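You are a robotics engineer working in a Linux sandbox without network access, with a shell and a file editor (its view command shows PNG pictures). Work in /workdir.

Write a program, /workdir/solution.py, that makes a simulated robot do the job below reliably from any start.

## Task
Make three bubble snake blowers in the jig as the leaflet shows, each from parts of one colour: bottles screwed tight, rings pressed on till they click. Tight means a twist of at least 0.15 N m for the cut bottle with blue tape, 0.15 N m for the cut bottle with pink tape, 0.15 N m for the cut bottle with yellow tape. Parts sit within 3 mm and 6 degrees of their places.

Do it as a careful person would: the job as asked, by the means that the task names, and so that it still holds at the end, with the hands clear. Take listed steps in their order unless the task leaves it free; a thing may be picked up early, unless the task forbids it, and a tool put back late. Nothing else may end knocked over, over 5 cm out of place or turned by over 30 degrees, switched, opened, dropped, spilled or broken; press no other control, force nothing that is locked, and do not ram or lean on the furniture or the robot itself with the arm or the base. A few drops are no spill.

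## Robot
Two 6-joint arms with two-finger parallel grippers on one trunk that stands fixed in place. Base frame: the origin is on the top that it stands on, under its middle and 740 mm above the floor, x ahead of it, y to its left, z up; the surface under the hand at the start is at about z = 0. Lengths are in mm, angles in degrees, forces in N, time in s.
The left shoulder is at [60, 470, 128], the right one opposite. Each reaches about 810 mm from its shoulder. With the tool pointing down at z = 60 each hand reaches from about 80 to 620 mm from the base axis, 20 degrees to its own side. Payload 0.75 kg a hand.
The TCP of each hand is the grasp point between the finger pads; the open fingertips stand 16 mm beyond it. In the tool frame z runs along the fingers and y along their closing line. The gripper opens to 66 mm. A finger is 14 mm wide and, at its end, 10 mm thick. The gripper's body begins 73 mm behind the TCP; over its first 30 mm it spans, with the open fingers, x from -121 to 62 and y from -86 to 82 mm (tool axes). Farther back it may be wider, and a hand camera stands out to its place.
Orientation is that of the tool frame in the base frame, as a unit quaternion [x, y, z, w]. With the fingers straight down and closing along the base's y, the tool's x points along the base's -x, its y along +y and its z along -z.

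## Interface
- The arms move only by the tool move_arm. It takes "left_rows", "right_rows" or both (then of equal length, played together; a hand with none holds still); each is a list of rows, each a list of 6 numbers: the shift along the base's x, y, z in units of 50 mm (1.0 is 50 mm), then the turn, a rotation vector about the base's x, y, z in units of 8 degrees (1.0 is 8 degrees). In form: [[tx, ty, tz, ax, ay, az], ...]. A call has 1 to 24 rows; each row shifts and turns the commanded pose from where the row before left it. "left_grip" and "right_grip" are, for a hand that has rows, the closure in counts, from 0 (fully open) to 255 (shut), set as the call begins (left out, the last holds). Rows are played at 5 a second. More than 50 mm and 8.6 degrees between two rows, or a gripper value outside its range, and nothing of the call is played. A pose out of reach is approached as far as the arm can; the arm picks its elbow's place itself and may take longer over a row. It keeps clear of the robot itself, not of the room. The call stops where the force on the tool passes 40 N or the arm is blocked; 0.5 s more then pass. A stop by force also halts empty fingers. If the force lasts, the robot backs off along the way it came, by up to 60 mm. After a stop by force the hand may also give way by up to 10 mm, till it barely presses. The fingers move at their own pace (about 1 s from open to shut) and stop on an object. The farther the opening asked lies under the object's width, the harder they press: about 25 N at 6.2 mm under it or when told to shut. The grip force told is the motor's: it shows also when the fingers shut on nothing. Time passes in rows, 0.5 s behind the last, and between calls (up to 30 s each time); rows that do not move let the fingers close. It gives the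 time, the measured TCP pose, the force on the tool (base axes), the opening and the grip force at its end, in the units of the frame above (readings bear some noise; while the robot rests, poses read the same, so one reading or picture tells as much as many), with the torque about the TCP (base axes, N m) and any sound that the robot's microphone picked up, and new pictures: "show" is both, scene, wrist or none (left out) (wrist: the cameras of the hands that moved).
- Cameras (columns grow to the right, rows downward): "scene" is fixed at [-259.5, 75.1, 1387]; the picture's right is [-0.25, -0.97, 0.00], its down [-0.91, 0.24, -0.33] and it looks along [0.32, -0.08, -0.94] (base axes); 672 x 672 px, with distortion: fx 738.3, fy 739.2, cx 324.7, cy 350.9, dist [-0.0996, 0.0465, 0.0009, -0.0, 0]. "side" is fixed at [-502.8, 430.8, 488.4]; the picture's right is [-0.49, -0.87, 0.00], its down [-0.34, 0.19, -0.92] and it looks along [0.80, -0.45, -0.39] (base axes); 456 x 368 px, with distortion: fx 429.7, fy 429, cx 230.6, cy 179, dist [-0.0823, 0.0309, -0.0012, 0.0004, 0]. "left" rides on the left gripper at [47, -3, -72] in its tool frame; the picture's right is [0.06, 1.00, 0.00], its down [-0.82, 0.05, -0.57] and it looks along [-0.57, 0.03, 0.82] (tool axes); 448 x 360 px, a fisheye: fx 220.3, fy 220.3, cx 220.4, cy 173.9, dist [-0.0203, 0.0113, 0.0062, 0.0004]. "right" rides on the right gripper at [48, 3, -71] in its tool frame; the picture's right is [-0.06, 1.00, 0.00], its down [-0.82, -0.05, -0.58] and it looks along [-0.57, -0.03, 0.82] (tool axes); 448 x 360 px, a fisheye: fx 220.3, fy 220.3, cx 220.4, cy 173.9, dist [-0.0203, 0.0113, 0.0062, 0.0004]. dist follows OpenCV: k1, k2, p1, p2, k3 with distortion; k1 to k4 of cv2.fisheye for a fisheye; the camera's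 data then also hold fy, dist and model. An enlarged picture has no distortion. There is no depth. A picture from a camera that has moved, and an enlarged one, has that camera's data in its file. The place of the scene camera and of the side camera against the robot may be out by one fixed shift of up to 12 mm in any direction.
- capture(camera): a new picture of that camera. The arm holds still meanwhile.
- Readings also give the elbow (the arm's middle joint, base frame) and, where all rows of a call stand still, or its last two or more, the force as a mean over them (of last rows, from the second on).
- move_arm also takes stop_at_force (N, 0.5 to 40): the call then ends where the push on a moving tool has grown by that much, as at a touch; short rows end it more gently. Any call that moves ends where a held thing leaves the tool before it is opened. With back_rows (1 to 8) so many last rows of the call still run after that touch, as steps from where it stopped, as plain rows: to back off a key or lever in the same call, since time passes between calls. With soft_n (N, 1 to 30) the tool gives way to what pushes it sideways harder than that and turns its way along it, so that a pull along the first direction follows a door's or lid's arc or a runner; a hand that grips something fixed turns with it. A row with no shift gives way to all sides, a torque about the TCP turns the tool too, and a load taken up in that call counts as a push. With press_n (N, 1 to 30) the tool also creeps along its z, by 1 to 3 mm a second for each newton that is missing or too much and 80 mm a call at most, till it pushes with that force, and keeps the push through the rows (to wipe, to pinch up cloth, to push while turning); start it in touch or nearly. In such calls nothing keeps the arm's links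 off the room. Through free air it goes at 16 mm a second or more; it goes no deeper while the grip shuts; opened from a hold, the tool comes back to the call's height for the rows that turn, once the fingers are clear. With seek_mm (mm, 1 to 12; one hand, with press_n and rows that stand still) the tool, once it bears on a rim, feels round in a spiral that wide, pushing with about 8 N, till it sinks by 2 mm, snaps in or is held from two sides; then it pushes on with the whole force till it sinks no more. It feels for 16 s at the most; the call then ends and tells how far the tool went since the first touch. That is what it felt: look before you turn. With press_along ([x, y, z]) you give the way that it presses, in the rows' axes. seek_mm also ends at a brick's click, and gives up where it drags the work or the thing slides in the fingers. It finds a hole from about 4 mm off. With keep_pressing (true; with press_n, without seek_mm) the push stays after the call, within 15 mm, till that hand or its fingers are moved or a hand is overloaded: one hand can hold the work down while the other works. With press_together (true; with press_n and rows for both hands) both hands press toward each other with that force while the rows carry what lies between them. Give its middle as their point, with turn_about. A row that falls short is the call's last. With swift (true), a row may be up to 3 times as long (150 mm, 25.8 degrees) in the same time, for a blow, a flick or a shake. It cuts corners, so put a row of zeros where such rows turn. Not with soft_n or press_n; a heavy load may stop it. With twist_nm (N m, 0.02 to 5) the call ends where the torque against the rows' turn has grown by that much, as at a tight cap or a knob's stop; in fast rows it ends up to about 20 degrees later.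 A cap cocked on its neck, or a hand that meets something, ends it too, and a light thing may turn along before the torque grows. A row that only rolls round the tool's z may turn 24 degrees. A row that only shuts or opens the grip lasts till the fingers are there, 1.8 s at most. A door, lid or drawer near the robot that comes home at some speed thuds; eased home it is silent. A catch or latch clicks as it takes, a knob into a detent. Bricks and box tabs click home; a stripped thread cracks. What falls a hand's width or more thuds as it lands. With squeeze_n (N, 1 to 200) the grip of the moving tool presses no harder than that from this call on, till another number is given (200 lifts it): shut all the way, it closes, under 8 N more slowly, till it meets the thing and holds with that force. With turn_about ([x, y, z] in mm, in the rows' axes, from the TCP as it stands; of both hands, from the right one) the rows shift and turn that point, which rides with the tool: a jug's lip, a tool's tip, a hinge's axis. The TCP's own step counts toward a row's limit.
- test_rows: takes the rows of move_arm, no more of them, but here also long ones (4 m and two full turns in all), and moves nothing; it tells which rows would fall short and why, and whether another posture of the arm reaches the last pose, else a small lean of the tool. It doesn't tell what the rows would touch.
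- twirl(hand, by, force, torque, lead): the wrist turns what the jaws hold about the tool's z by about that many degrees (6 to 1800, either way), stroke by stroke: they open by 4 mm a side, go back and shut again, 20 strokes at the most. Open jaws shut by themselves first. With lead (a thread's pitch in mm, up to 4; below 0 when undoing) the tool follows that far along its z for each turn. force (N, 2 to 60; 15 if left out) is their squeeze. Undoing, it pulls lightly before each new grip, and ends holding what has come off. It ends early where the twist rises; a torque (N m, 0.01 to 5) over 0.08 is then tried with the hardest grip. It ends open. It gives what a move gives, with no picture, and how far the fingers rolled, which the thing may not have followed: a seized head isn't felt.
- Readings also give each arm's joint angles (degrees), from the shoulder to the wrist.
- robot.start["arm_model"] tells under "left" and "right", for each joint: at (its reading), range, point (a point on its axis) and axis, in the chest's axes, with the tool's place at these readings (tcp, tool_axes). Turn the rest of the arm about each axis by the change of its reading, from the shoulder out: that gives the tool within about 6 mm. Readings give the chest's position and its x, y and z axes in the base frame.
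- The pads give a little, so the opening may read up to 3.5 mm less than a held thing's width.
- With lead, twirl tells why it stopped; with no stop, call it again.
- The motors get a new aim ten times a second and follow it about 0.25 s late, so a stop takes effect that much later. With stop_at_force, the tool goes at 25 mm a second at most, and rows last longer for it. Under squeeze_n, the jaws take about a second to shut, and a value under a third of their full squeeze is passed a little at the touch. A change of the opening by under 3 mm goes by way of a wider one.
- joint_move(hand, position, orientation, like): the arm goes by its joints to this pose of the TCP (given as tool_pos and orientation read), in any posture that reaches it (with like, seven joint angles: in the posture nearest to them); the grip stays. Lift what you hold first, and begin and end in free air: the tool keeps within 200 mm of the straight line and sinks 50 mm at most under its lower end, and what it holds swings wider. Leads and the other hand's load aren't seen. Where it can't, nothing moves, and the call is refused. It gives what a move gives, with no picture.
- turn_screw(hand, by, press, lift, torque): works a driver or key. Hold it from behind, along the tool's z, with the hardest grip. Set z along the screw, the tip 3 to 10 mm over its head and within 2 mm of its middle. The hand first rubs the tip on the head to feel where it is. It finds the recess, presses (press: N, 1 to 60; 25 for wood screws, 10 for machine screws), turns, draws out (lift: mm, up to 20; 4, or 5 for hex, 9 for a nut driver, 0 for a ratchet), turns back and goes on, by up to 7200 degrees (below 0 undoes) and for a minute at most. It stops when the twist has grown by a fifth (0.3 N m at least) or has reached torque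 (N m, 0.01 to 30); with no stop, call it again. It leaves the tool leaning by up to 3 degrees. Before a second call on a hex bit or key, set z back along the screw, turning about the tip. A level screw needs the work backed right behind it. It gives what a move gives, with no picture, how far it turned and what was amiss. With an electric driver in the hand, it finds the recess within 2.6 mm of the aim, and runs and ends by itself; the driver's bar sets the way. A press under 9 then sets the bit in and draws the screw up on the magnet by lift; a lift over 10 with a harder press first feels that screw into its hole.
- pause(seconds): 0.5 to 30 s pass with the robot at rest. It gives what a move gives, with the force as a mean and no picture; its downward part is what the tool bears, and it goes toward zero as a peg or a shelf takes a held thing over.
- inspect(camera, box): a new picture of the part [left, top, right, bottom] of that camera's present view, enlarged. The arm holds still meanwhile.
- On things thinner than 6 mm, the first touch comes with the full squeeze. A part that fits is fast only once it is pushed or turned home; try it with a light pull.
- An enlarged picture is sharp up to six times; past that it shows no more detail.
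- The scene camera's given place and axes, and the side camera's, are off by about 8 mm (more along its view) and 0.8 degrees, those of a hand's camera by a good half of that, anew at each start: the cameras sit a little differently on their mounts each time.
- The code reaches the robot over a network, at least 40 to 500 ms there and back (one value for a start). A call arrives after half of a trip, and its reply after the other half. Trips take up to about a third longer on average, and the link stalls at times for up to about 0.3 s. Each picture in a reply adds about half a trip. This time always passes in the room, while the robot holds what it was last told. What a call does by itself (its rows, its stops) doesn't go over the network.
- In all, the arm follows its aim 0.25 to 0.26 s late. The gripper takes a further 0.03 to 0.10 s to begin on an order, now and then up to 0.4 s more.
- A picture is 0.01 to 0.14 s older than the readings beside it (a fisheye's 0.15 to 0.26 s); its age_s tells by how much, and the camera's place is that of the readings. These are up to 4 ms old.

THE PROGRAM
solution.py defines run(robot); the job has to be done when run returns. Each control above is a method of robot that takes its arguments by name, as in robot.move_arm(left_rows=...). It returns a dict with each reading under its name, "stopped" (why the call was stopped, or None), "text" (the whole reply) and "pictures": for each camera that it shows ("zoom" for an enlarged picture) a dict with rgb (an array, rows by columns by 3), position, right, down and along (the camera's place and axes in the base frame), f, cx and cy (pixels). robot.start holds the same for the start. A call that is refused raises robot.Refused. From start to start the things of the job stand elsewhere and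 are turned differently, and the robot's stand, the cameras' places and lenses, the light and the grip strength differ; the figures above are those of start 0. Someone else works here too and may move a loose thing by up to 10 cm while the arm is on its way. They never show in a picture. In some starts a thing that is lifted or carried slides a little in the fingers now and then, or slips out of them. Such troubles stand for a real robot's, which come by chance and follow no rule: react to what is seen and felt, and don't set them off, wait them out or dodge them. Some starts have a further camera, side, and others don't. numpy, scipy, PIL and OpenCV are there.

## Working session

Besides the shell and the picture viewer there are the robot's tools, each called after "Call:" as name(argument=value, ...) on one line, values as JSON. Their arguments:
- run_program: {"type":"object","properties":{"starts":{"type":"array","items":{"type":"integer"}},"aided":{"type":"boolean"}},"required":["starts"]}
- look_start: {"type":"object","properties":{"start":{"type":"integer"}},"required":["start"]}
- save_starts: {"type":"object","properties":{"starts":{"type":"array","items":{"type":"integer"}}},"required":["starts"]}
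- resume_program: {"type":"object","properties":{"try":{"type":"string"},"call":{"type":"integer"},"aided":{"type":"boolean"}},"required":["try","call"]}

Start 0 reads:
t: 0.0
left_tool_pos: [389.4, 319.4, 246.8]
left_orientation: [0.001, 1.0, 0.004, -0.006]
left_contact_force: [0.8, -0.2, 0.7]
left_ft_torque: [-0.03, 0.02, -0.05]
left_gripper_width: 66.1
left_grip_force: 0.2
left_joint angles: [24.6, 1.2, 0.0, 85.0, -0.1, 94.7, 24.5]
left_elbow: [119.5, 441.2, 426.9]
right_tool_pos: [347.2, -64.4, 223.0]
right_orientation: [-0.001, 1.0, -0.007, -0.005]
right_contact_force: [-0.5, 0.0, -0.2]
right_ft_torque: [0.02, 0.03, -0.01]
right_gripper_width: 66.0
right_grip_force: 0.1
right_joint angles: [54.7, 32.0, 0.0, 44.2, 0.0, 104.9, 54.5]
right_elbow: [182.1, -298.2, 348.7]
chest position: [0.0, 0.0, 128.0]
chest axes: [[1.0, -0.0002, 0.0], [0.0002, 1.0, 0.0], [0.0, 0.0, 1.0]]
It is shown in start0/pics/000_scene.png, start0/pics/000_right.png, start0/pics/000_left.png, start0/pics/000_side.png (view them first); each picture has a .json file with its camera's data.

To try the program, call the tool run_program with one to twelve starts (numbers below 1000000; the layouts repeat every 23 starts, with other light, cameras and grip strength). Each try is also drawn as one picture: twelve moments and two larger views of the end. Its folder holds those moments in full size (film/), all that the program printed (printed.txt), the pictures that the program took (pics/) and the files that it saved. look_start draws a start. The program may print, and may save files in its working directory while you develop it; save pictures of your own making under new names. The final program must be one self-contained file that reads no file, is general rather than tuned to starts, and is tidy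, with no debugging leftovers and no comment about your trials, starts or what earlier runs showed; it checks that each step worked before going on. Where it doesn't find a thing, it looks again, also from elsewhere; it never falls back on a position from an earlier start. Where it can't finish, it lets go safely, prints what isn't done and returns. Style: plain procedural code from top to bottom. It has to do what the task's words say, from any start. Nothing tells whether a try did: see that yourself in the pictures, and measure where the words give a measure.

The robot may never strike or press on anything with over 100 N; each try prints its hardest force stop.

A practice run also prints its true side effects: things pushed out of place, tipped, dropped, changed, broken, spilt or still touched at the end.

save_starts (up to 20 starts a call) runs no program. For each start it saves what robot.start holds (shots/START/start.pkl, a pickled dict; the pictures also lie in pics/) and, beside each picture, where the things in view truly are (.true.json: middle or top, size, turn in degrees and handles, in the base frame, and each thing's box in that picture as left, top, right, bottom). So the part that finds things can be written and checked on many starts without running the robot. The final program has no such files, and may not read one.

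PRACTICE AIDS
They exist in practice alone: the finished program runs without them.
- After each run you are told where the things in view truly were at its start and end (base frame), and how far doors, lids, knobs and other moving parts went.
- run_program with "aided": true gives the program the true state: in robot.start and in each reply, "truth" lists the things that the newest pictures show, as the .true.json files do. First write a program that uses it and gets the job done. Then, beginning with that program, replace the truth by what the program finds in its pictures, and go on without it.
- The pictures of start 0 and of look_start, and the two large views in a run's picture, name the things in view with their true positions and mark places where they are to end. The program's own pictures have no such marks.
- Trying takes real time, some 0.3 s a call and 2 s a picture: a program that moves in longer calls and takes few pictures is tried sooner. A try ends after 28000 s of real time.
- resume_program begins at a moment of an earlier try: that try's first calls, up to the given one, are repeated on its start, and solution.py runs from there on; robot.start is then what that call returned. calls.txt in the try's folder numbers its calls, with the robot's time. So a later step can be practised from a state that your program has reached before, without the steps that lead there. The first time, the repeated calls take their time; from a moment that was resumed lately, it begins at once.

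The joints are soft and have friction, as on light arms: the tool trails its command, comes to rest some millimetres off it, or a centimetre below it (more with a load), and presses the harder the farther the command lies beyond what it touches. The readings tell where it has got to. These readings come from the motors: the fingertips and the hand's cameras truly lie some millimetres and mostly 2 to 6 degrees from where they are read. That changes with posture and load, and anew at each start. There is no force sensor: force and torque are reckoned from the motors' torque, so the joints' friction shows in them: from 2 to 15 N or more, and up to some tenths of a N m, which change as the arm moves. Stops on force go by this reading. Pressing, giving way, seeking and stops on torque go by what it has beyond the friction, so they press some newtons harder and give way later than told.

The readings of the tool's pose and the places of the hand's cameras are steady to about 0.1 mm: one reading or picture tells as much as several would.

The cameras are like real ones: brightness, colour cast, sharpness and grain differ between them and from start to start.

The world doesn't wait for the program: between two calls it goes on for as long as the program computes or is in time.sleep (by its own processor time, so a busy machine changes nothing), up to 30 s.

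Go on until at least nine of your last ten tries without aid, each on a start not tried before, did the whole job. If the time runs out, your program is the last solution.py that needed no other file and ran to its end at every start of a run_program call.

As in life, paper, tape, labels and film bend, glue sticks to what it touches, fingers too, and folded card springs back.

```bash
cd /workdir; ls -laR . | head -60; cat start0/pics/*.json | head -150; nproc; python3 -c "import cv2, scipy, numpy; print(cv2.__version__, scipy.__version__, numpy.__version__)"
```

```text
.:
total 16
drwxr-xr-x  4 agent agent 4096 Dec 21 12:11 .
drwxr-xr-x 22 root  root  4096 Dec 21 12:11 ..
drwxr-xr-x  2 agent agent 4096 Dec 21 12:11 pics
drwxr-xr-x  3 agent agent 4096 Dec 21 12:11 start0

./pics:
total 8
drwxr-xr-x 2 agent agent 4096 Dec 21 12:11 .
drwxr-xr-x 4 agent agent 4096 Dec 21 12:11 ..

./start0:
total 12
drwxr-xr-x 3 agent agent 4096 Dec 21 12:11 .
drwxr-xr-x 4 agent agent 4096 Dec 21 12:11 ..
drwxr-xr-x 2 agent agent 4096 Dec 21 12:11 pics

./start0/pics:
total 1284
drwxr-xr-x 2 agent agent   4096 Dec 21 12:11 .
drwxr-xr-x 3 agent agent   4096 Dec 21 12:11 ..
-rw-r--r-- 1 agent agent    271 Jan  1  1970 000_left.json
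-rw-r--r-- 1 agent agent 215791 Jan  1  1970 000_left.png
-rw-r--r-- 1 agent agent    273 Jan  1  1970 000_right.json
-rw-r--r-- 1 agent agent 241627 Jan  1  1970 000_right.png
-rw-r--r-- 1 agent agent    271 Jan  1  1970 000_scene.json
-rw-r--r-- 1 agent agent 582572 Jan  1  1970 000_scene.png
-rw-r--r-- 1 agent agent    274 Jan  1  1970 000_side.json
-rw-r--r-- 1 agent agent 245335 Jan  1  1970 000_side.png
{"position": [342.4, 315.8, 319.3], "right": [-0.0594, 0.9982, 0.0083], "down": [0.8243, 0.0444, 0.5644], "along": [0.5631, 0.0404, -0.8254], "f": 220.3, "cx": 220.4, "cy": 173.9, "fy": 220.3, "dist": [-0.0203, 0.0113, 0.0062, 0.0004], "model": "fisheye", "age_s": 0.192}{"position": [299.2, -60.5, 294.8], "right": [0.0564, 0.9983, -0.0157], "down": [0.8231, -0.0375, 0.5667], "along": [0.5652, -0.0448, -0.8238], "f": 220.3, "cx": 220.4, "cy": 173.9, "fy": 220.3, "dist": [-0.0203, 0.0113, 0.0062, 0.0004], "model": "fisheye", "age_s": 0.178}{"position": [-259.5, 75.1, 1387.0], "right": [-0.254, -0.9672, 0.0], "down": [-0.9128, 0.2397, -0.3308], "along": [0.3199, -0.084, -0.9437], "f": 738.3, "cx": 324.7, "cy": 350.9, "fy": 739.2, "dist": [-0.0996, 0.0465, 0.0009, -0.0, 0], "model": "radial", "age_s": 0.042}{"position": [-502.8, 430.8, 488.4], "right": [-0.4886, -0.8725, 0.0], "down": [-0.3396, 0.1902, -0.9211], "along": [0.8037, -0.45, -0.3892], "f": 429.7, "cx": 230.6, "cy": 179.0, "fy": 429.0, "dist": [-0.0823, 0.0309, -0.0012, 0.0004, 0], "model": "radial", "age_s": 0.017}2
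4.12.0 1.16.1 2.3.5
```

View /workdir/start0/pics/000_scene.png

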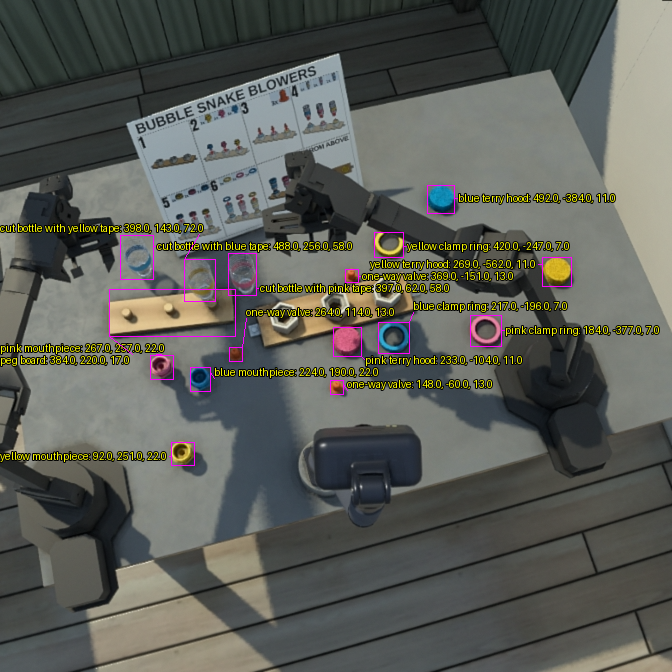

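View /workdir/start0/pics/000_right.png

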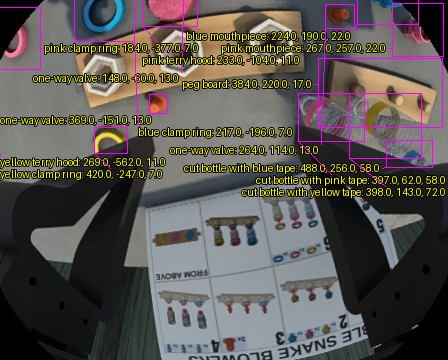

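View /workdir/start0/pics/000_left.png

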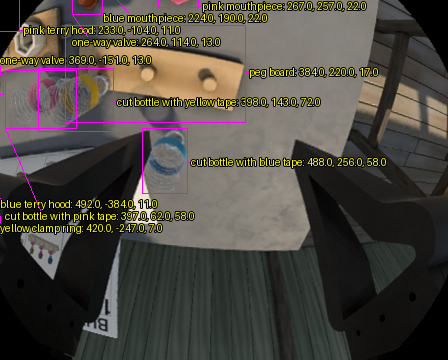

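View /workdir/start0/pics/000_side.png

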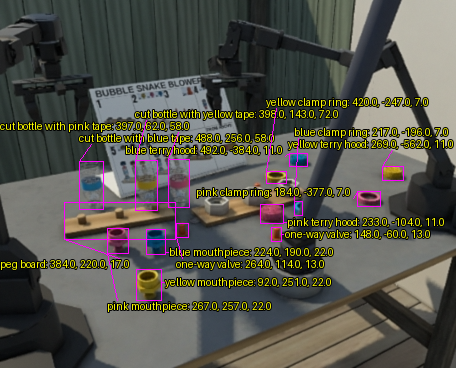

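Call:
save_starts(starts=[0,1,2,3,4,5,6,7,8,9,10,11,12,13,14,15,16,17,18,19])

```text
shots/0: start.pkl, pics/000_scene.true.json, pics/000_right.true.json, pics/000_left.true.json, pics/000_side.true.json
shots/1: start.pkl, pics/000_scene.true.json, pics/000_right.true.json, pics/000_left.true.json, pics/000_side.true.json
shots/2: start.pkl, pics/000_scene.true.json, pics/000_right.true.json, pics/000_left.true.json, pics/000_side.true.json
shots/3: start.pkl, pics/000_scene.true.json, pics/000_right.true.json, pics/000_left.true.json, pics/000_side.true.json
shots/4: start.pkl, pics/000_scene.true.json, pics/000_right.true.json, pics/000_left.true.json, pics/000_side.true.json
shots/5: start.pkl, pics/000_scene.true.json, pics/000_right.true.json, pics/000_left.true.json, pics/000_side.true.json
shots/6: start.pkl, pics/000_scene.true.json, pics/000_right.true.json, pics/000_left.true.json, pics/000_side.true.json
shots/7: start.pkl, pics/000_scene.true.json, pics/000_right.true.json, pics/000_left.true.json, pics/000_side.true.json
shots/8: start.pkl, pics/000_scene.true.json, pics/000_right.true.json, pics/000_left.true.json, pics/000_side.true.json
shots/9: start.pkl, pics/000_scene.true.json, pics/000_right.true.json, pics/000_left.true.json, pics/000_side.true.json
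shots/10: start.pkl, pics/000_scene.true.json, pics/000_right.true.json, pics/000_left.true.json, pics/000_side.true.json
shots/11: start.pkl, pics/000_scene.true.json, pics/000_right.true.json, pics/000_left.true.json, pics/000_side.true.json
shots/12: start.pkl, pics/000_scene.true.json, pics/000_right.true.json, pics/000_left.true.json, pics/000_side.true.json
shots/13: start.pkl, pics/000_scene.true.json, pics/000_right.true.json, pics/000_left.true.json, pics/000_side.true.json
shots/14: start.pkl, pics/000_scene.true.json, pics/000_right.true.json, pics/000_left.true.json, pics/000_side.true.json
shots/15: start.pkl, pics/000_scene.true.json, pics/000_right.true.json, pics/000_left.true.json, pics/000_side.true.json
shots/16: start.pkl, pics/000_scene.true.json, pics/000_right.true.json, pics/000_left.true.json, pics/000_side.true.json
shots/17: start.pkl, pics/000_scene.true.json, pics/000_right.true.json, pics/000_left.true.json, pics/000_side.true.json
shots/18: start.pkl, pics/000_scene.true.json, pics/000_right.true.json, pics/000_left.true.json, pics/000_side.true.json
shots/19: start.pkl, pics/000_scene.true.json, pics/000_right.true.json, pics/000_left.true.json, pics/000_side.true.json
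```

```bash
cd /workdir; ls -R shots | head -40; cat shots/0/pics/*scene*.true.json
```

```text
shots:
0
1
10
11
12
13
14
15
16
17
18
19
2
3
4
5
6
7
8
9

shots/0:
pics
start.pkl

shots/0/pics:
000_left.json
000_left.png
000_left.true.json
000_right.json
000_right.png
000_right.true.json
000_scene.json
000_scene.png
000_scene.true.json
000_side.json
000_side.png
000_side.true.json

{"time_s": 0.0, "things": [{"name": "blue mouthpiece", "centre": [224.0, 190.0, 22.0], "size": [38.0, 44.0, 44.0], "yaw": -105.0, "tilt": 0, "foot_top_z": [0.0, 44.0], "box": [190, 367, 210, 391]}, {"name": "one-way valve", "centre": [369.0, -151.0, 13.0], "size": [26.0, 26.0, 26.0], "yaw": 167.0, "tilt": 0, "foot_top_z": [0.0, 26.0], "box": [345, 269, 358, 282]}, {"name": "blue terry hood", "centre": [492.0, -384.0, 11.0], "size": [56.0, 56.0, 22.0], "yaw": -91.0, "tilt": 0, "foot_top_z": [0.0, 23.0], "box": [427, 185, 454, 213]}, {"name": "pink mouthpiece", "centre": [267.0, 257.0, 22.0], "size": [38.0, 44.0, 44.0], "yaw": -156.0, "tilt": 0, "foot_top_z": [0.0, 44.0], "box": [150, 355, 173, 379]}, {"name": "one-way valve", "centre": [148.0, -60.0, 13.0], "size": [26.0, 26.0, 26.0], "yaw": 31.0, "tilt": 0, "foot_top_z": [0.0, 26.0], "box": [330, 380, 343, 394]}, {"name": "pink terry hood", "centre": [233.0, -104.0, 11.0], "size": [56.0, 56.0, 22.0], "yaw": -154.0, "tilt": 0, "foot_top_z": [0.0, 23.0], "box": [333, 327, 361, 356]}, {"name": "yellow mouthpiece", "centre": [92.0, 251.0, 22.0], "size": [38.0, 44.0, 44.0], "yaw": -29.0, "tilt": 0, "foot_top_z": [0.0, 44.0], "box": [171, 442, 194, 465]}, {"name": "one-way valve", "centre": [264.0, 114.0, 13.0], "size": [26.0, 26.0, 26.0], "yaw": -115.0, "tilt": 0, "foot_top_z": [0.0, 26.0], "box": [229, 347, 242, 361]}, {"name": "yellow terry hood",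 "centre": [269.0, -562.0, 11.0], "size": [56.0, 56.0, 22.0], "yaw": 32.0, "tilt": 0, "foot_top_z": [0.0, 23.0], "box": [542, 257, 571, 286]}, {"name": "cut bottle with blue tape", "centre": [488.0, 256.0, 58.0], "size": [48.0, 48.0, 116.0], "yaw": 62.0, "tilt": 0, "foot_top_z": [0.0, 116.0], "box": [120, 235, 153, 279]}, {"name": "blue clamp ring", "centre": [217.0, -196.0, 7.0], "size": [59.0, 59.0, 14.0], "yaw": -90.0, "tilt": 0, "foot_top_z": [0.0, 14.0], "box": [378, 322, 409, 353]}, {"name": "cut bottle with pink tape", "centre": [397.0, 62.0, 58.0], "size": [48.0, 48.0, 116.0], "yaw": 50.0, "tilt": 0, "foot_top_z": [0.0, 116.0], "box": [228, 253, 256, 295]}, {"name": "pink clamp ring", "centre": [184.0, -377.0, 7.0], "size": [59.0, 59.0, 14.0], "yaw": 130.0, "tilt": 0, "foot_top_z": [0.0, 14.0], "box": [470, 315, 501, 346]}, {"name": "cut bottle with yellow tape", "centre": [398.0, 143.0, 72.0], "size": [48.0, 48.0, 116.0], "yaw": -126.0, "tilt": 0, "foot_top_z": [14.0, 130.0], "box": [184, 259, 215, 301]}, {"name": "yellow clamp ring", "centre": [420.0, -247.0, 7.0], "size": [59.0, 59.0, 14.0], "yaw": 65.0, "tilt": 0, "foot_top_z": [0.0, 14.0], "box": [374, 232, 403, 257]}, {"name": "peg board", "centre": [384.0, 220.0, 17.0], "size": [250.0, 70.0, 34.0], "yaw": -98.0, "tilt": 0, "foot_top_z": [0.0, 34.0], "box": [109, 289, 235, 336]}]}
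```

```bash
cd /workdir; cat > solution.py <<'EOF'
def run(robot):
    s = robot.start
    print({k:v for k,v in s.items() if k not in ('pictures',)})
    print([m for m in dir(robot) if not m.startswith('_')])
    r = robot.move_arm(right_rows=[[-0.5,-1,0.2,0,0,0]]*5, show='both')
    print(r['text'])
    robot.inspect(camera='scene', box=[120,50,260,190])
    robot.inspect(camera='scene', box=[230,50,370,190])
    robot.inspect(camera='scene', box=[130,140,270,280])
    robot.inspect(camera='scene', box=[240,120,380,260])
    robot.inspect(camera='scene', box=[240,240,420,380])
    r=robot.inspect(camera='scene', box=[100,230,280,410])
    print(r['text'], {k:v for k,v in r['pictures']['zoom'].items() if k!='rgb'})
    robot.inspect(camera='side', box=[80,70,240,200])
    robot.inspect(camera='side', box=[60,150,200,310])
    robot.inspect(camera='side', box=[180,140,320,260])
EOF
python3 - <<'EOF'
import pickle
s=pickle.load(open('shots/0/start.pkl','rb'))
print(s.keys())
print(s['arm_model'])
print(s['text'])
EOF
```

```text
dict_keys(['stopped', 'text', 't', 'left_tool_pos', 'left_orientation', 'left_contact_force', 'left_ft_torque', 'left_gripper_width', 'left_grip_force', 'left_joint angles', 'left_elbow', 'right_tool_pos', 'right_orientation', 'right_contact_force', 'right_ft_torque', 'right_gripper_width', 'right_grip_force', 'right_joint angles', 'right_elbow', 'chest position', 'chest axes', 'pictures', 'arm_model'])
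{'left': {'at': [24.62, 1.17, 0.0, 85.04, -0.09, 94.68, 24.49], 'range': [[-175.0, 175.0], [-104.0, 70.0], [0.0, 0.0], [2.0, 178.0], [-175.0, 175.0], [-105.0, 126.0], [-175.0, 175.0]], 'point': [[60.0, 470.0, -48.0], [60.0, 470.0, 0.0], [60.0, 470.0, 0.0], [119.7, 442.7, 298.8], [301.1, 359.5, 312.0], [391.8, 318.0, 318.6], [390.4, 318.8, 213.8]], 'axis': [[0.0, 0.0, -1.0], [0.4165, 0.9091, 0.0], [0.0, 0.0, 0.0], [0.4165, 0.9091, 0.0], [-0.9071, 0.4156, -0.066], [0.4164, 0.9092, 0.0015], [0.0135, -0.0079, 0.9999]], 'slides': [False, False, False, False, False, False, False], 'tcp': [389.2, 319.5, 118.8], 'tool_axes': [[-0.9999, 0.0013, 0.0127], [0.0014, 1.0, 0.0079], [-0.0127, 0.0079, -0.9999]]}, 'right': {'at': [54.7, 31.98, 0.0, 44.2, 0.04, 104.88, 54.53], 'range': [[-175.0, 175.0], [-104.0, 70.0], [0.0, 0.0], [2.0, 178.0], [-175.0, 175.0], [-105.0, 126.0], [-175.0, 175.0]], 'point': [[60.0, -470.0, -48.0], [60.0, -470.0, 0.0], [60.0, -470.0, 0.0], [181.0, -299.1, 223.0], [293.2, -140.6, 270.8], [349.3, -61.4, 294.7], [348.2, -62.9, 189.9]], 'axis': [[0.0, 0.0, 1.0], [-0.8161, 0.5779, 0.0], [0.0, 0.0, 0.0], [-0.8161, 0.5779, 0.0], [0.5611, 0.7925, 0.239], [-0.8162, 0.5778, 0.0006], [-0.0111, -0.0146, -0.9998]], 'slides': [False, False, False, False, False, False, False], 'tcp': [347.2, -64.3, 95.0], 'tool_axes': [[-0.9999, -0.0022, 0.0103], [-0.0023, 0.9999, -0.0146], [-0.0103, -0.0146, -0.9998]]}}
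t: 0.0
left_tool_pos: [389.4, 319.4, 246.8]
left_orientation: [0.001, 1.0, 0.004, -0.006]
left_contact_force: [0.8, -0.2, 0.7]
left_ft_torque: [-0.03, 0.02, -0.05]
left_gripper_width: 66.1
left_grip_force: 0.2
left_joint angles: [24.6, 1.2, 0.0, 85.0, -0.1, 94.7, 24.5]
left_elbow: [119.5, 441.2, 426.9]
right_tool_pos: [347.2, -64.4, 223.0]
right_orientation: [-0.001, 1.0, -0.007, -0.005]
right_contact_force: [-0.5, 0.0, -0.2]
right_ft_torque: [0.02, 0.03, -0.01]
right_gripper_width: 66.0
right_grip_force: 0.1
right_joint angles: [54.7, 32.0, 0.0, 44.2, 0.0, 104.9, 54.5]
right_elbow: [182.1, -298.2, 348.7]
chest position: [0.0, 0.0, 128.0]
chest axes: [[1.0, -0.0002, 0.0], [0.0002, 1.0, 0.0], [0.0, 0.0, 1.0]]
```

Call:
run_program(starts=[0], aided=true)

```text
start 0: the program crashed; ended at 0 s after 1 calls; force stops 0; side effects: none; picture: runs/002_start0/film.png
truly, at the start (base frame, mm): blue mouthpiece middle [224.0, 190.0, 22.0], turned -105.0 degrees; one-way valve middle [369.0, -151.0, 13.0], turned 167.0 degrees; blue terry hood middle [492.0, -384.0, 11.0], turned -91.0 degrees; pink mouthpiece middle [267.0, 257.0, 22.0], turned -156.0 degrees; one-way valve middle [148.0, -60.0, 13.0], turned 31.0 degrees; pink terry hood middle [233.0, -104.0, 11.0], turned -154.0 degrees; yellow mouthpiece middle [92.0, 251.0, 22.0], turned -29.0 degrees; one-way valve middle [264.0, 114.0, 13.0], turned -115.0 degrees; yellow terry hood middle [269.0, -562.0, 11.0], turned 32.0 degrees; cut bottle with blue tape middle [488.0, 256.0, 58.0], turned 62.0 degrees; blue clamp ring middle [217.0, -196.0, 7.0], turned -90.0 degrees; cut bottle with pink tape middle [397.0, 62.0, 58.0], turned 50.0 degrees; pink clamp ring middle [184.0, -377.0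, 7.0], turned 130.0 degrees; cut bottle with yellow tape middle [398.0, 143.0, 72.0], turned -126.0 degrees; yellow clamp ring middle [420.0, -247.0, 7.0], turned 65.0 degrees; peg board middle [384.0, 220.0, 17.0], turned -98.0 degrees
truly, at the end (base frame, mm): blue mouthpiece middle [224.0, 190.0, 22.0], turned -105.0 degrees; one-way valve middle [369.0, -151.0, 13.0], turned 167.0 degrees; blue terry hood middle [492.0, -384.0, 11.0], turned -91.0 degrees; pink mouthpiece middle [267.0, 257.0, 22.0], turned -156.0 degrees; one-way valve middle [148.0, -60.0, 13.0], turned 31.0 degrees; pink terry hood middle [233.0, -104.0, 11.0], turned -154.0 degrees; yellow mouthpiece middle [92.0, 251.0, 22.0], turned -29.0 degrees; one-way valve middle [264.0, 114.0, 13.0], turned -115.0 degrees; yellow terry hood middle [269.0, -562.0, 11.0], turned 32.0 degrees; cut bottle with blue tape middle [488.0, 256.0, 58.0], turned 62.0 degrees; blue clamp ring middle [217.0, -196.0, 7.0], turned -90.0 degrees; cut bottle with pink tape middle [397.0, 62.0, 58.0], turned 50.0 degrees; pink clamp ring middle [184.0, -377.0, 7.0], turned 130.0 degrees; cut bottle with yellow tape middle [398.0, 143.0, 72.0], turned -126.0 degrees; yellow clamp ring middle [420.0, -247.0, 7.0], turned 65.0 degrees; peg board middle [384.0, 220.0, 17.0], turned -98.0 degrees
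 'cut bottle with yellow tape', 'centre': [398.0, 143.0, 72.0], 'size': [48.0, 48.0, 116.0], 'yaw': -126.0, 'tilt': 0, 'foot_top_z': [14.0, 130.0]}, {'name': 'yellow clamp ring', 'centre': [420.0, -247.0, 7.0], 'size': [59.0, 59.0, 14.0], 'yaw': 65.0, 'tilt': 0, 'foot_top_z': [0.0, 14.0]}, {'name': 'peg board', 'centre': [384.0, 220.0, 17.0], 'size': [250.0, 70.0, 34.0], 'yaw': -98.0, 'tilt': 0, 'foot_top_z': [0.0, 34.0]}], 'arm_model': {'left': {'at': [24.62, 1.17, 0.0, 85.04, -0.09, 94.68, 24.49], 'range': [[-175.0, 175.0], [-104.0, 70.0], [0.0, 0.0], [2.0, 178.0], [-175.0, 175.0], [-105.0, 126.0], [-175.0, 175.0]], 'point': [[60.0, 470.0, -48.0], [60.0, 470.0, 0.0], [60.0, 470.0, 0.0], [119.7, 442.7, 298.8], [301.1, 359.5, 312.0], [391.8, 318.0, 318.6], [390.4, 318.8, 213.8]], 'axis': [[0.0, 0.0, -1.0], [0.4165, 0.9091, 0.0], [0.0, 0.0, 0.0], [0.4165, 0.9091, 0.0], [-0.9071, 0.4156, -0.066], [0.4164, 0.9092, 0.0015], [0.0135, -0.0079, 0.9999]], 'slides': [False, False, False, False, False, False, False], 'tcp': [389.2, 319.5, 118.8], 'tool_axes': [[-0.9999, 0.0013, 0.0127], [0.0014, 1.0, 0.0079], [-0.0127, 0.0079, -0.9999]]}, 'right': {'at': [54.7, 31.98, 0.0, 44.2, 0.04, 104.88, 54.53], 'range': [[-175.0, 175.0], [-104.0, 70.0], [0.0, 0.0], [2.0, 178.0], [-175.0, 175.0], [-105.0, 126.0], [-175.0, 175.0]], 'point': [[60.0, -470.0, -48.0], [60.0, -470.0, 0.0], [60.0, -470.0, 0.0], [181.0, -299.1, 223.0], [293.2, -140.6, 270.8], [349.3, -61.4, 294.7], [348.2, -62.9, 189.9]], 'axis': [[0.0, 0.0, 1.0], [-0.8161, 0.5779, 0.0], [0.0, 0.0, 0.0], [-0.8161, 0.5779, 0.0], [0.5611, 0.7925, 0.239], [-0.8162, 0.5778, 0.0006], [-0.0111, -0.0146, -0.9998]], 'slides': [False, False, False, False, False, False, False], 'tcp': [347.2, -64.3, 95.0], 'tool_axes': [[-0.9999, -0.0022, 0.0103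], [-0.0023, 0.9999, -0.0146], [-0.0103, -0.0146, -0.9998]]}}}
['Refused', 'start']
Traceback (most recent call last):
  File "solution.py", line 5, in run
    r = robot.move_arm(right_rows=[[-0.5,-1,0.2,0,0,0]]*5, show='both')
Refused: row 1 steps farther than a row can; nothing moved
```

Call:
save_starts(starts=[20,21,22,23,24,25,26,27,28,29,30,31,32,33,34,35,36,37,38,39])

```text
shots/20: start.pkl, pics/000_scene.true.json, pics/000_right.true.json, pics/000_left.true.json, pics/000_side.true.json
shots/21: start.pkl, pics/000_scene.true.json, pics/000_right.true.json, pics/000_left.true.json, pics/000_side.true.json
shots/22: start.pkl, pics/000_scene.true.json, pics/000_right.true.json, pics/000_left.true.json, pics/000_side.true.json
shots/23: start.pkl, pics/000_scene.true.json, pics/000_right.true.json, pics/000_left.true.json, pics/000_side.true.json
shots/24: start.pkl, pics/000_scene.true.json, pics/000_right.true.json, pics/000_left.true.json, pics/000_side.true.json
shots/25: start.pkl, pics/000_scene.true.json, pics/000_right.true.json, pics/000_left.true.json, pics/000_side.true.json
shots/26: start.pkl, pics/000_scene.true.json, pics/000_right.true.json, pics/000_left.true.json, pics/000_side.true.json
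shots/27: start.pkl, pics/000_scene.true.json, pics/000_right.true.json, pics/000_left.true.json, pics/000_side.true.json
shots/28: start.pkl, pics/000_scene.true.json, pics/000_right.true.json, pics/000_left.true.json, pics/000_side.true.json
shots/29: start.pkl, pics/000_scene.true.json, pics/000_right.true.json, pics/000_left.true.json, pics/000_side.true.json
shots/30: start.pkl, pics/000_scene.true.json, pics/000_right.true.json, pics/000_left.true.json, pics/000_side.true.json
shots/31: start.pkl, pics/000_scene.true.json, pics/000_right.true.json, pics/000_left.true.json, pics/000_side.true.json
shots/32: start.pkl, pics/000_scene.true.json, pics/000_right.true.json, pics/000_left.true.json, pics/000_side.true.json
shots/33: start.pkl, pics/000_scene.true.json, pics/000_right.true.json, pics/000_left.true.json, pics/000_side.true.json
shots/34: start.pkl, pics/000_scene.true.json, pics/000_right.true.json, pics/000_left.true.json, pics/000_side.true.json
shots/35: start.pkl, pics/000_scene.true.json, pics/000_right.true.json, pics/000_left.true.json, pics/000_side.true.json
shots/36: start.pkl, pics/000_scene.true.json, pics/000_right.true.json, pics/000_left.true.json, pics/000_side.true.json
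shots/37: start.pkl, pics/000_scene.true.json, pics/000_right.true.json, pics/000_left.true.json, pics/000_side.true.json
shots/38: start.pkl, pics/000_scene.true.json, pics/000_right.true.json, pics/000_left.true.json, pics/000_side.true.json
shots/39: start.pkl, pics/000_scene.true.json, pics/000_right.true.json, pics/000_left.true.json, pics/000_side.true.json
```

```bash
cd /workdir; cat > solution.py <<'EOF'
def run(robot):
    r = robot.move_arm(right_rows=[[-0.3,-0.8,0.2,0,0,0]]*6, show='both')
    print(r['text'][:900])
    robot.inspect(camera='scene', box=[120,50,260,190])
    robot.inspect(camera='scene', box=[230,50,370,190])
    robot.inspect(camera='scene', box=[130,140,270,280])
    robot.inspect(camera='scene', box=[240,120,380,260])
    robot.inspect(camera='scene', box=[240,240,420,380])
    r=robot.inspect(camera='scene', box=[100,230,280,410])
    print(r['text'][:900], {k:v for k,v in r['pictures']['zoom'].items() if k!='rgb'})
    robot.inspect(camera='side', box=[80,70,240,200])
    robot.inspect(camera='side', box=[60,150,200,310])
    robot.inspect(camera='side', box=[180,140,320,260])
EOF
```

```text
(no output)
```

Call:
run_program(starts=[0])

```text
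start 0: the program ran to its end; ended at 4 s after 10 calls; force stops 0; side effects: none; picture: runs/004_start0/film.png
truly, at the start (base frame, mm): blue mouthpiece middle [224.0, 190.0, 22.0], turned -105.0 degrees; one-way valve middle [369.0, -151.0, 13.0], turned 167.0 degrees; blue terry hood middle [492.0, -384.0, 11.0], turned -91.0 degrees; pink mouthpiece middle [267.0, 257.0, 22.0], turned -156.0 degrees; one-way valve middle [148.0, -60.0, 13.0], turned 31.0 degrees; pink terry hood middle [233.0, -104.0, 11.0], turned -154.0 degrees; yellow mouthpiece middle [92.0, 251.0, 22.0], turned -29.0 degrees; one-way valve middle [264.0, 114.0, 13.0], turned -115.0 degrees; yellow terry hood middle [269.0, -562.0, 11.0], turned 32.0 degrees; cut bottle with blue tape middle [488.0, 256.0, 58.0], turned 62.0 degrees; blue clamp ring middle [217.0, -196.0, 7.0], turned -90.0 degrees; cut bottle with pink tape middle [397.0, 62.0, 58.0], turned 50.0 degrees; pink clamp ring middle [184.0, -377.0, 7.0], turned 130.0 degrees; cut bottle with yellow tape middle [398.0, 143.0, 72.0], turned -126.0 degrees; yellow clamp ring middle [420.0, -247.0, 7.0], turned 65.0 degrees; peg board middle [384.0, 220.0, 17.0], turned -98.0 degrees
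truly, at the end (base frame, mm): blue mouthpiece middle [224.0, 190.0, 22.0], turned -105.0 degrees; one-way valve middle [369.0, -151.0, 13.0], turned 167.0 degrees; blue terry hood middle [492.0, -384.0, 11.0], turned -91.0 degrees; pink mouthpiece middle [267.0, 257.0, 22.0], turned -156.0 degrees; one-way valve middle [148.0, -60.0, 13.0], turned 31.0 degrees; pink terry hood middle [233.0, -104.0, 11.0], turned -154.0 degrees; yellow mouthpiece middle [92.0, 251.0, 22.0], turned -29.0 degrees; one-way valve middle [264.0, 114.0, 13.0], turned -115.0 degrees; yellow terry hood middle [269.0, -562.0, 11.0], turned 32.0 degrees; cut bottle with blue tape middle [488.0, 256.0, 58.0], turned 62.0 degrees; blue clamp ring middle [217.0, -196.0, 7.0], turned -90.0 degrees; cut bottle with pink tape middle [397.0, 62.0, 58.0], turned 50.0 degrees; pink clamp ring middle [184.0, -377.0, 7.0], turned 130.0 degrees; cut bottle with yellow tape middle [398.0, 143.0, 72.0], turned -126.0 degrees; yellow clamp ring middle [420.0, -247.0, 7.0], turned 65.0 degrees; peg board middle [384.0, 220.0, 17.0], turned -98.0 degrees
t: 1.8
left_tool_pos: [389.4, 319.6, 246.9]
left_orientation: [0.001, 1.0, 0.004, -0.006]
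left_contact_force: [0.8, -0.5, 0.4]
left_ft_torque: [-0.09, -0.01, -0.04]
left_gripper_width: 66.1
left_grip_force: 0.0
left_joint angles: [24.6, 1.2, 0.0, 85.0, -0.2, 94.7, 24.5]
left_elbow: [119.5, 441.2, 426.9]
right_tool_pos: [257.9, -301.2, 288.8]
right_orientation: [0.0, 1.0, -0.004, -0.003]
right_contact_force: [5.5, 3.7, 3.7]
right_ft_torque: [0.17, -0.09, 0.02]
right_gripper_width: 66.0
right_grip_force: 0.0
right_joint angles: [40.5, -17.4, 0.0, 96.5, 0.0, 101.4, 40.4]
right_elbow: [34.4, -492.4, 431.8]
right joints allow a turn about the tool's z of: [130.0, -210.0]
chest position: [0.0, 0.0, 128.0]
chest axes: [[1.0, 0.0, 0.0], [0.0, 1.0, 0.0], [0.0, 0.0, 1.0]]
3.68 times; it has an f, cx and cy of its own {'position': array([-259.5,   75.1, 1387. ]), 'right': array([-0.254 , -0.9672,  0.    ]), 'down': array([-0.9128,  0.2397, -0.3308]), 'along': array([ 0.3199, -0.084 , -0.9437]), 'f': 2716.9, 'cx': 836.6, 'cy': 451.3, 'age_s': 0.043}
```

```bash
cd /workdir; ls -R runs/004_start0; cat runs/004_start0/calls.txt; python3 -c "
from PIL import Image
import glob
for f in sorted(glob.glob('runs/004_start0/pics/*.png')): print(f, Image.open(f).size)"
```

```text
runs/004_start0:
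calls.txt
film
film.png
pics
printed.txt
solution.py

runs/004_start0/film:
00_0s.png
01_0s.png
02_0s.png
03_2s.png
04_2s.png
05_2s.png
06_2s.png
07_2s.png
08_2s.png
09_4s.png
10_4s.png
11_4s.png

runs/004_start0/pics:
000_left.json
000_left.png
000_right.json
000_right.png
000_scene.json
000_scene.png
000_side.json
000_side.png
001_right.json
001_right.png
001_scene.json
001_scene.png
002_zoom.json
002_zoom.png
003_zoom.json
003_zoom.png
004_zoom.json
004_zoom.png
005_zoom.json
005_zoom.png
006_zoom.json
006_zoom.png
007_zoom.json
007_zoom.png
008_zoom.json
008_zoom.png
009_zoom.json
009_zoom.png
010_zoom.json
010_zoom.png
1 1.8 s move_arm
2 2.0 s inspect
3 2.2 s inspect
4 2.4 s inspect
5 2.5 s inspect
6 2.7 s inspect
7 2.9 s inspect
8 3.1 s inspect
9 3.2 s inspect
10 3.4 s inspect
runs/004_start0/pics/000_left.png (448, 360)
runs/004_start0/pics/000_right.png (448, 360)
runs/004_start0/pics/000_scene.png (672, 672)
runs/004_start0/pics/000_side.png (456, 368)
runs/004_start0/pics/001_right.png (448, 360)
runs/004_start0/pics/001_scene.png (672, 672)
runs/004_start0/pics/002_zoom.png (672, 672)
runs/004_start0/pics/003_zoom.png (672, 672)
runs/004_start0/pics/004_zoom.png (672, 672)
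runs/004_start0/pics/005_zoom.png (672, 672)
runs/004_start0/pics/006_zoom.png (672, 672)
runs/004_start0/pics/007_zoom.png (672, 672)
runs/004_start0/pics/008_zoom.png (456, 373)
runs/004_start0/pics/009_zoom.png (456, 373)
runs/004_start0/pics/010_zoom.png (456, 373)
```

```bash
cd /workdir; mkdir -p tmp; cat > mont.py <<'EOF'
import sys, numpy as np
from PIL import Image, ImageDraw
def mont(files, out, cols=2, scale=1.0, label=True):
    ims=[Image.open(f).convert('RGB') for f in files]
    ims=[i.resize((int(i.width*scale),int(i.height*scale)),Image.LANCZOS) for i in ims]
    w=max(i.width for i in ims); h=max(i.height for i in ims)
    rows=(len(ims)+cols-1)//cols
    M=Image.new('RGB',(w*cols,h*rows))
    for k,i in enumerate(ims):
        if label: ImageDraw.Draw(i).text((3,3),'/'.join(files[k].split('/')[-3:]),fill=(255,255,0))
        M.paste(i,((k%cols)*w,(k//cols)*h))
    M.save(out)
if __name__=='__main__':
    mont(sys.argv[4:],sys.argv[1],int(sys.argv[2]),float(sys.argv[3]))
EOF
P=runs/004_start0/pics; python3 mont.py tmp/a.png 2 1 $P/002_zoom.png $P/003_zoom.png $P/004_zoom.png $P/005_zoom.png;  python3 mont.py tmp/b.png 2 1 $P/006_zoom.png $P/007_zoom.png;  python3 mont.py tmp/c.png 3 1.2 $P/008_zoom.png $P/009_zoom.png $P/010_zoom.png
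```

```text
(no output)
```

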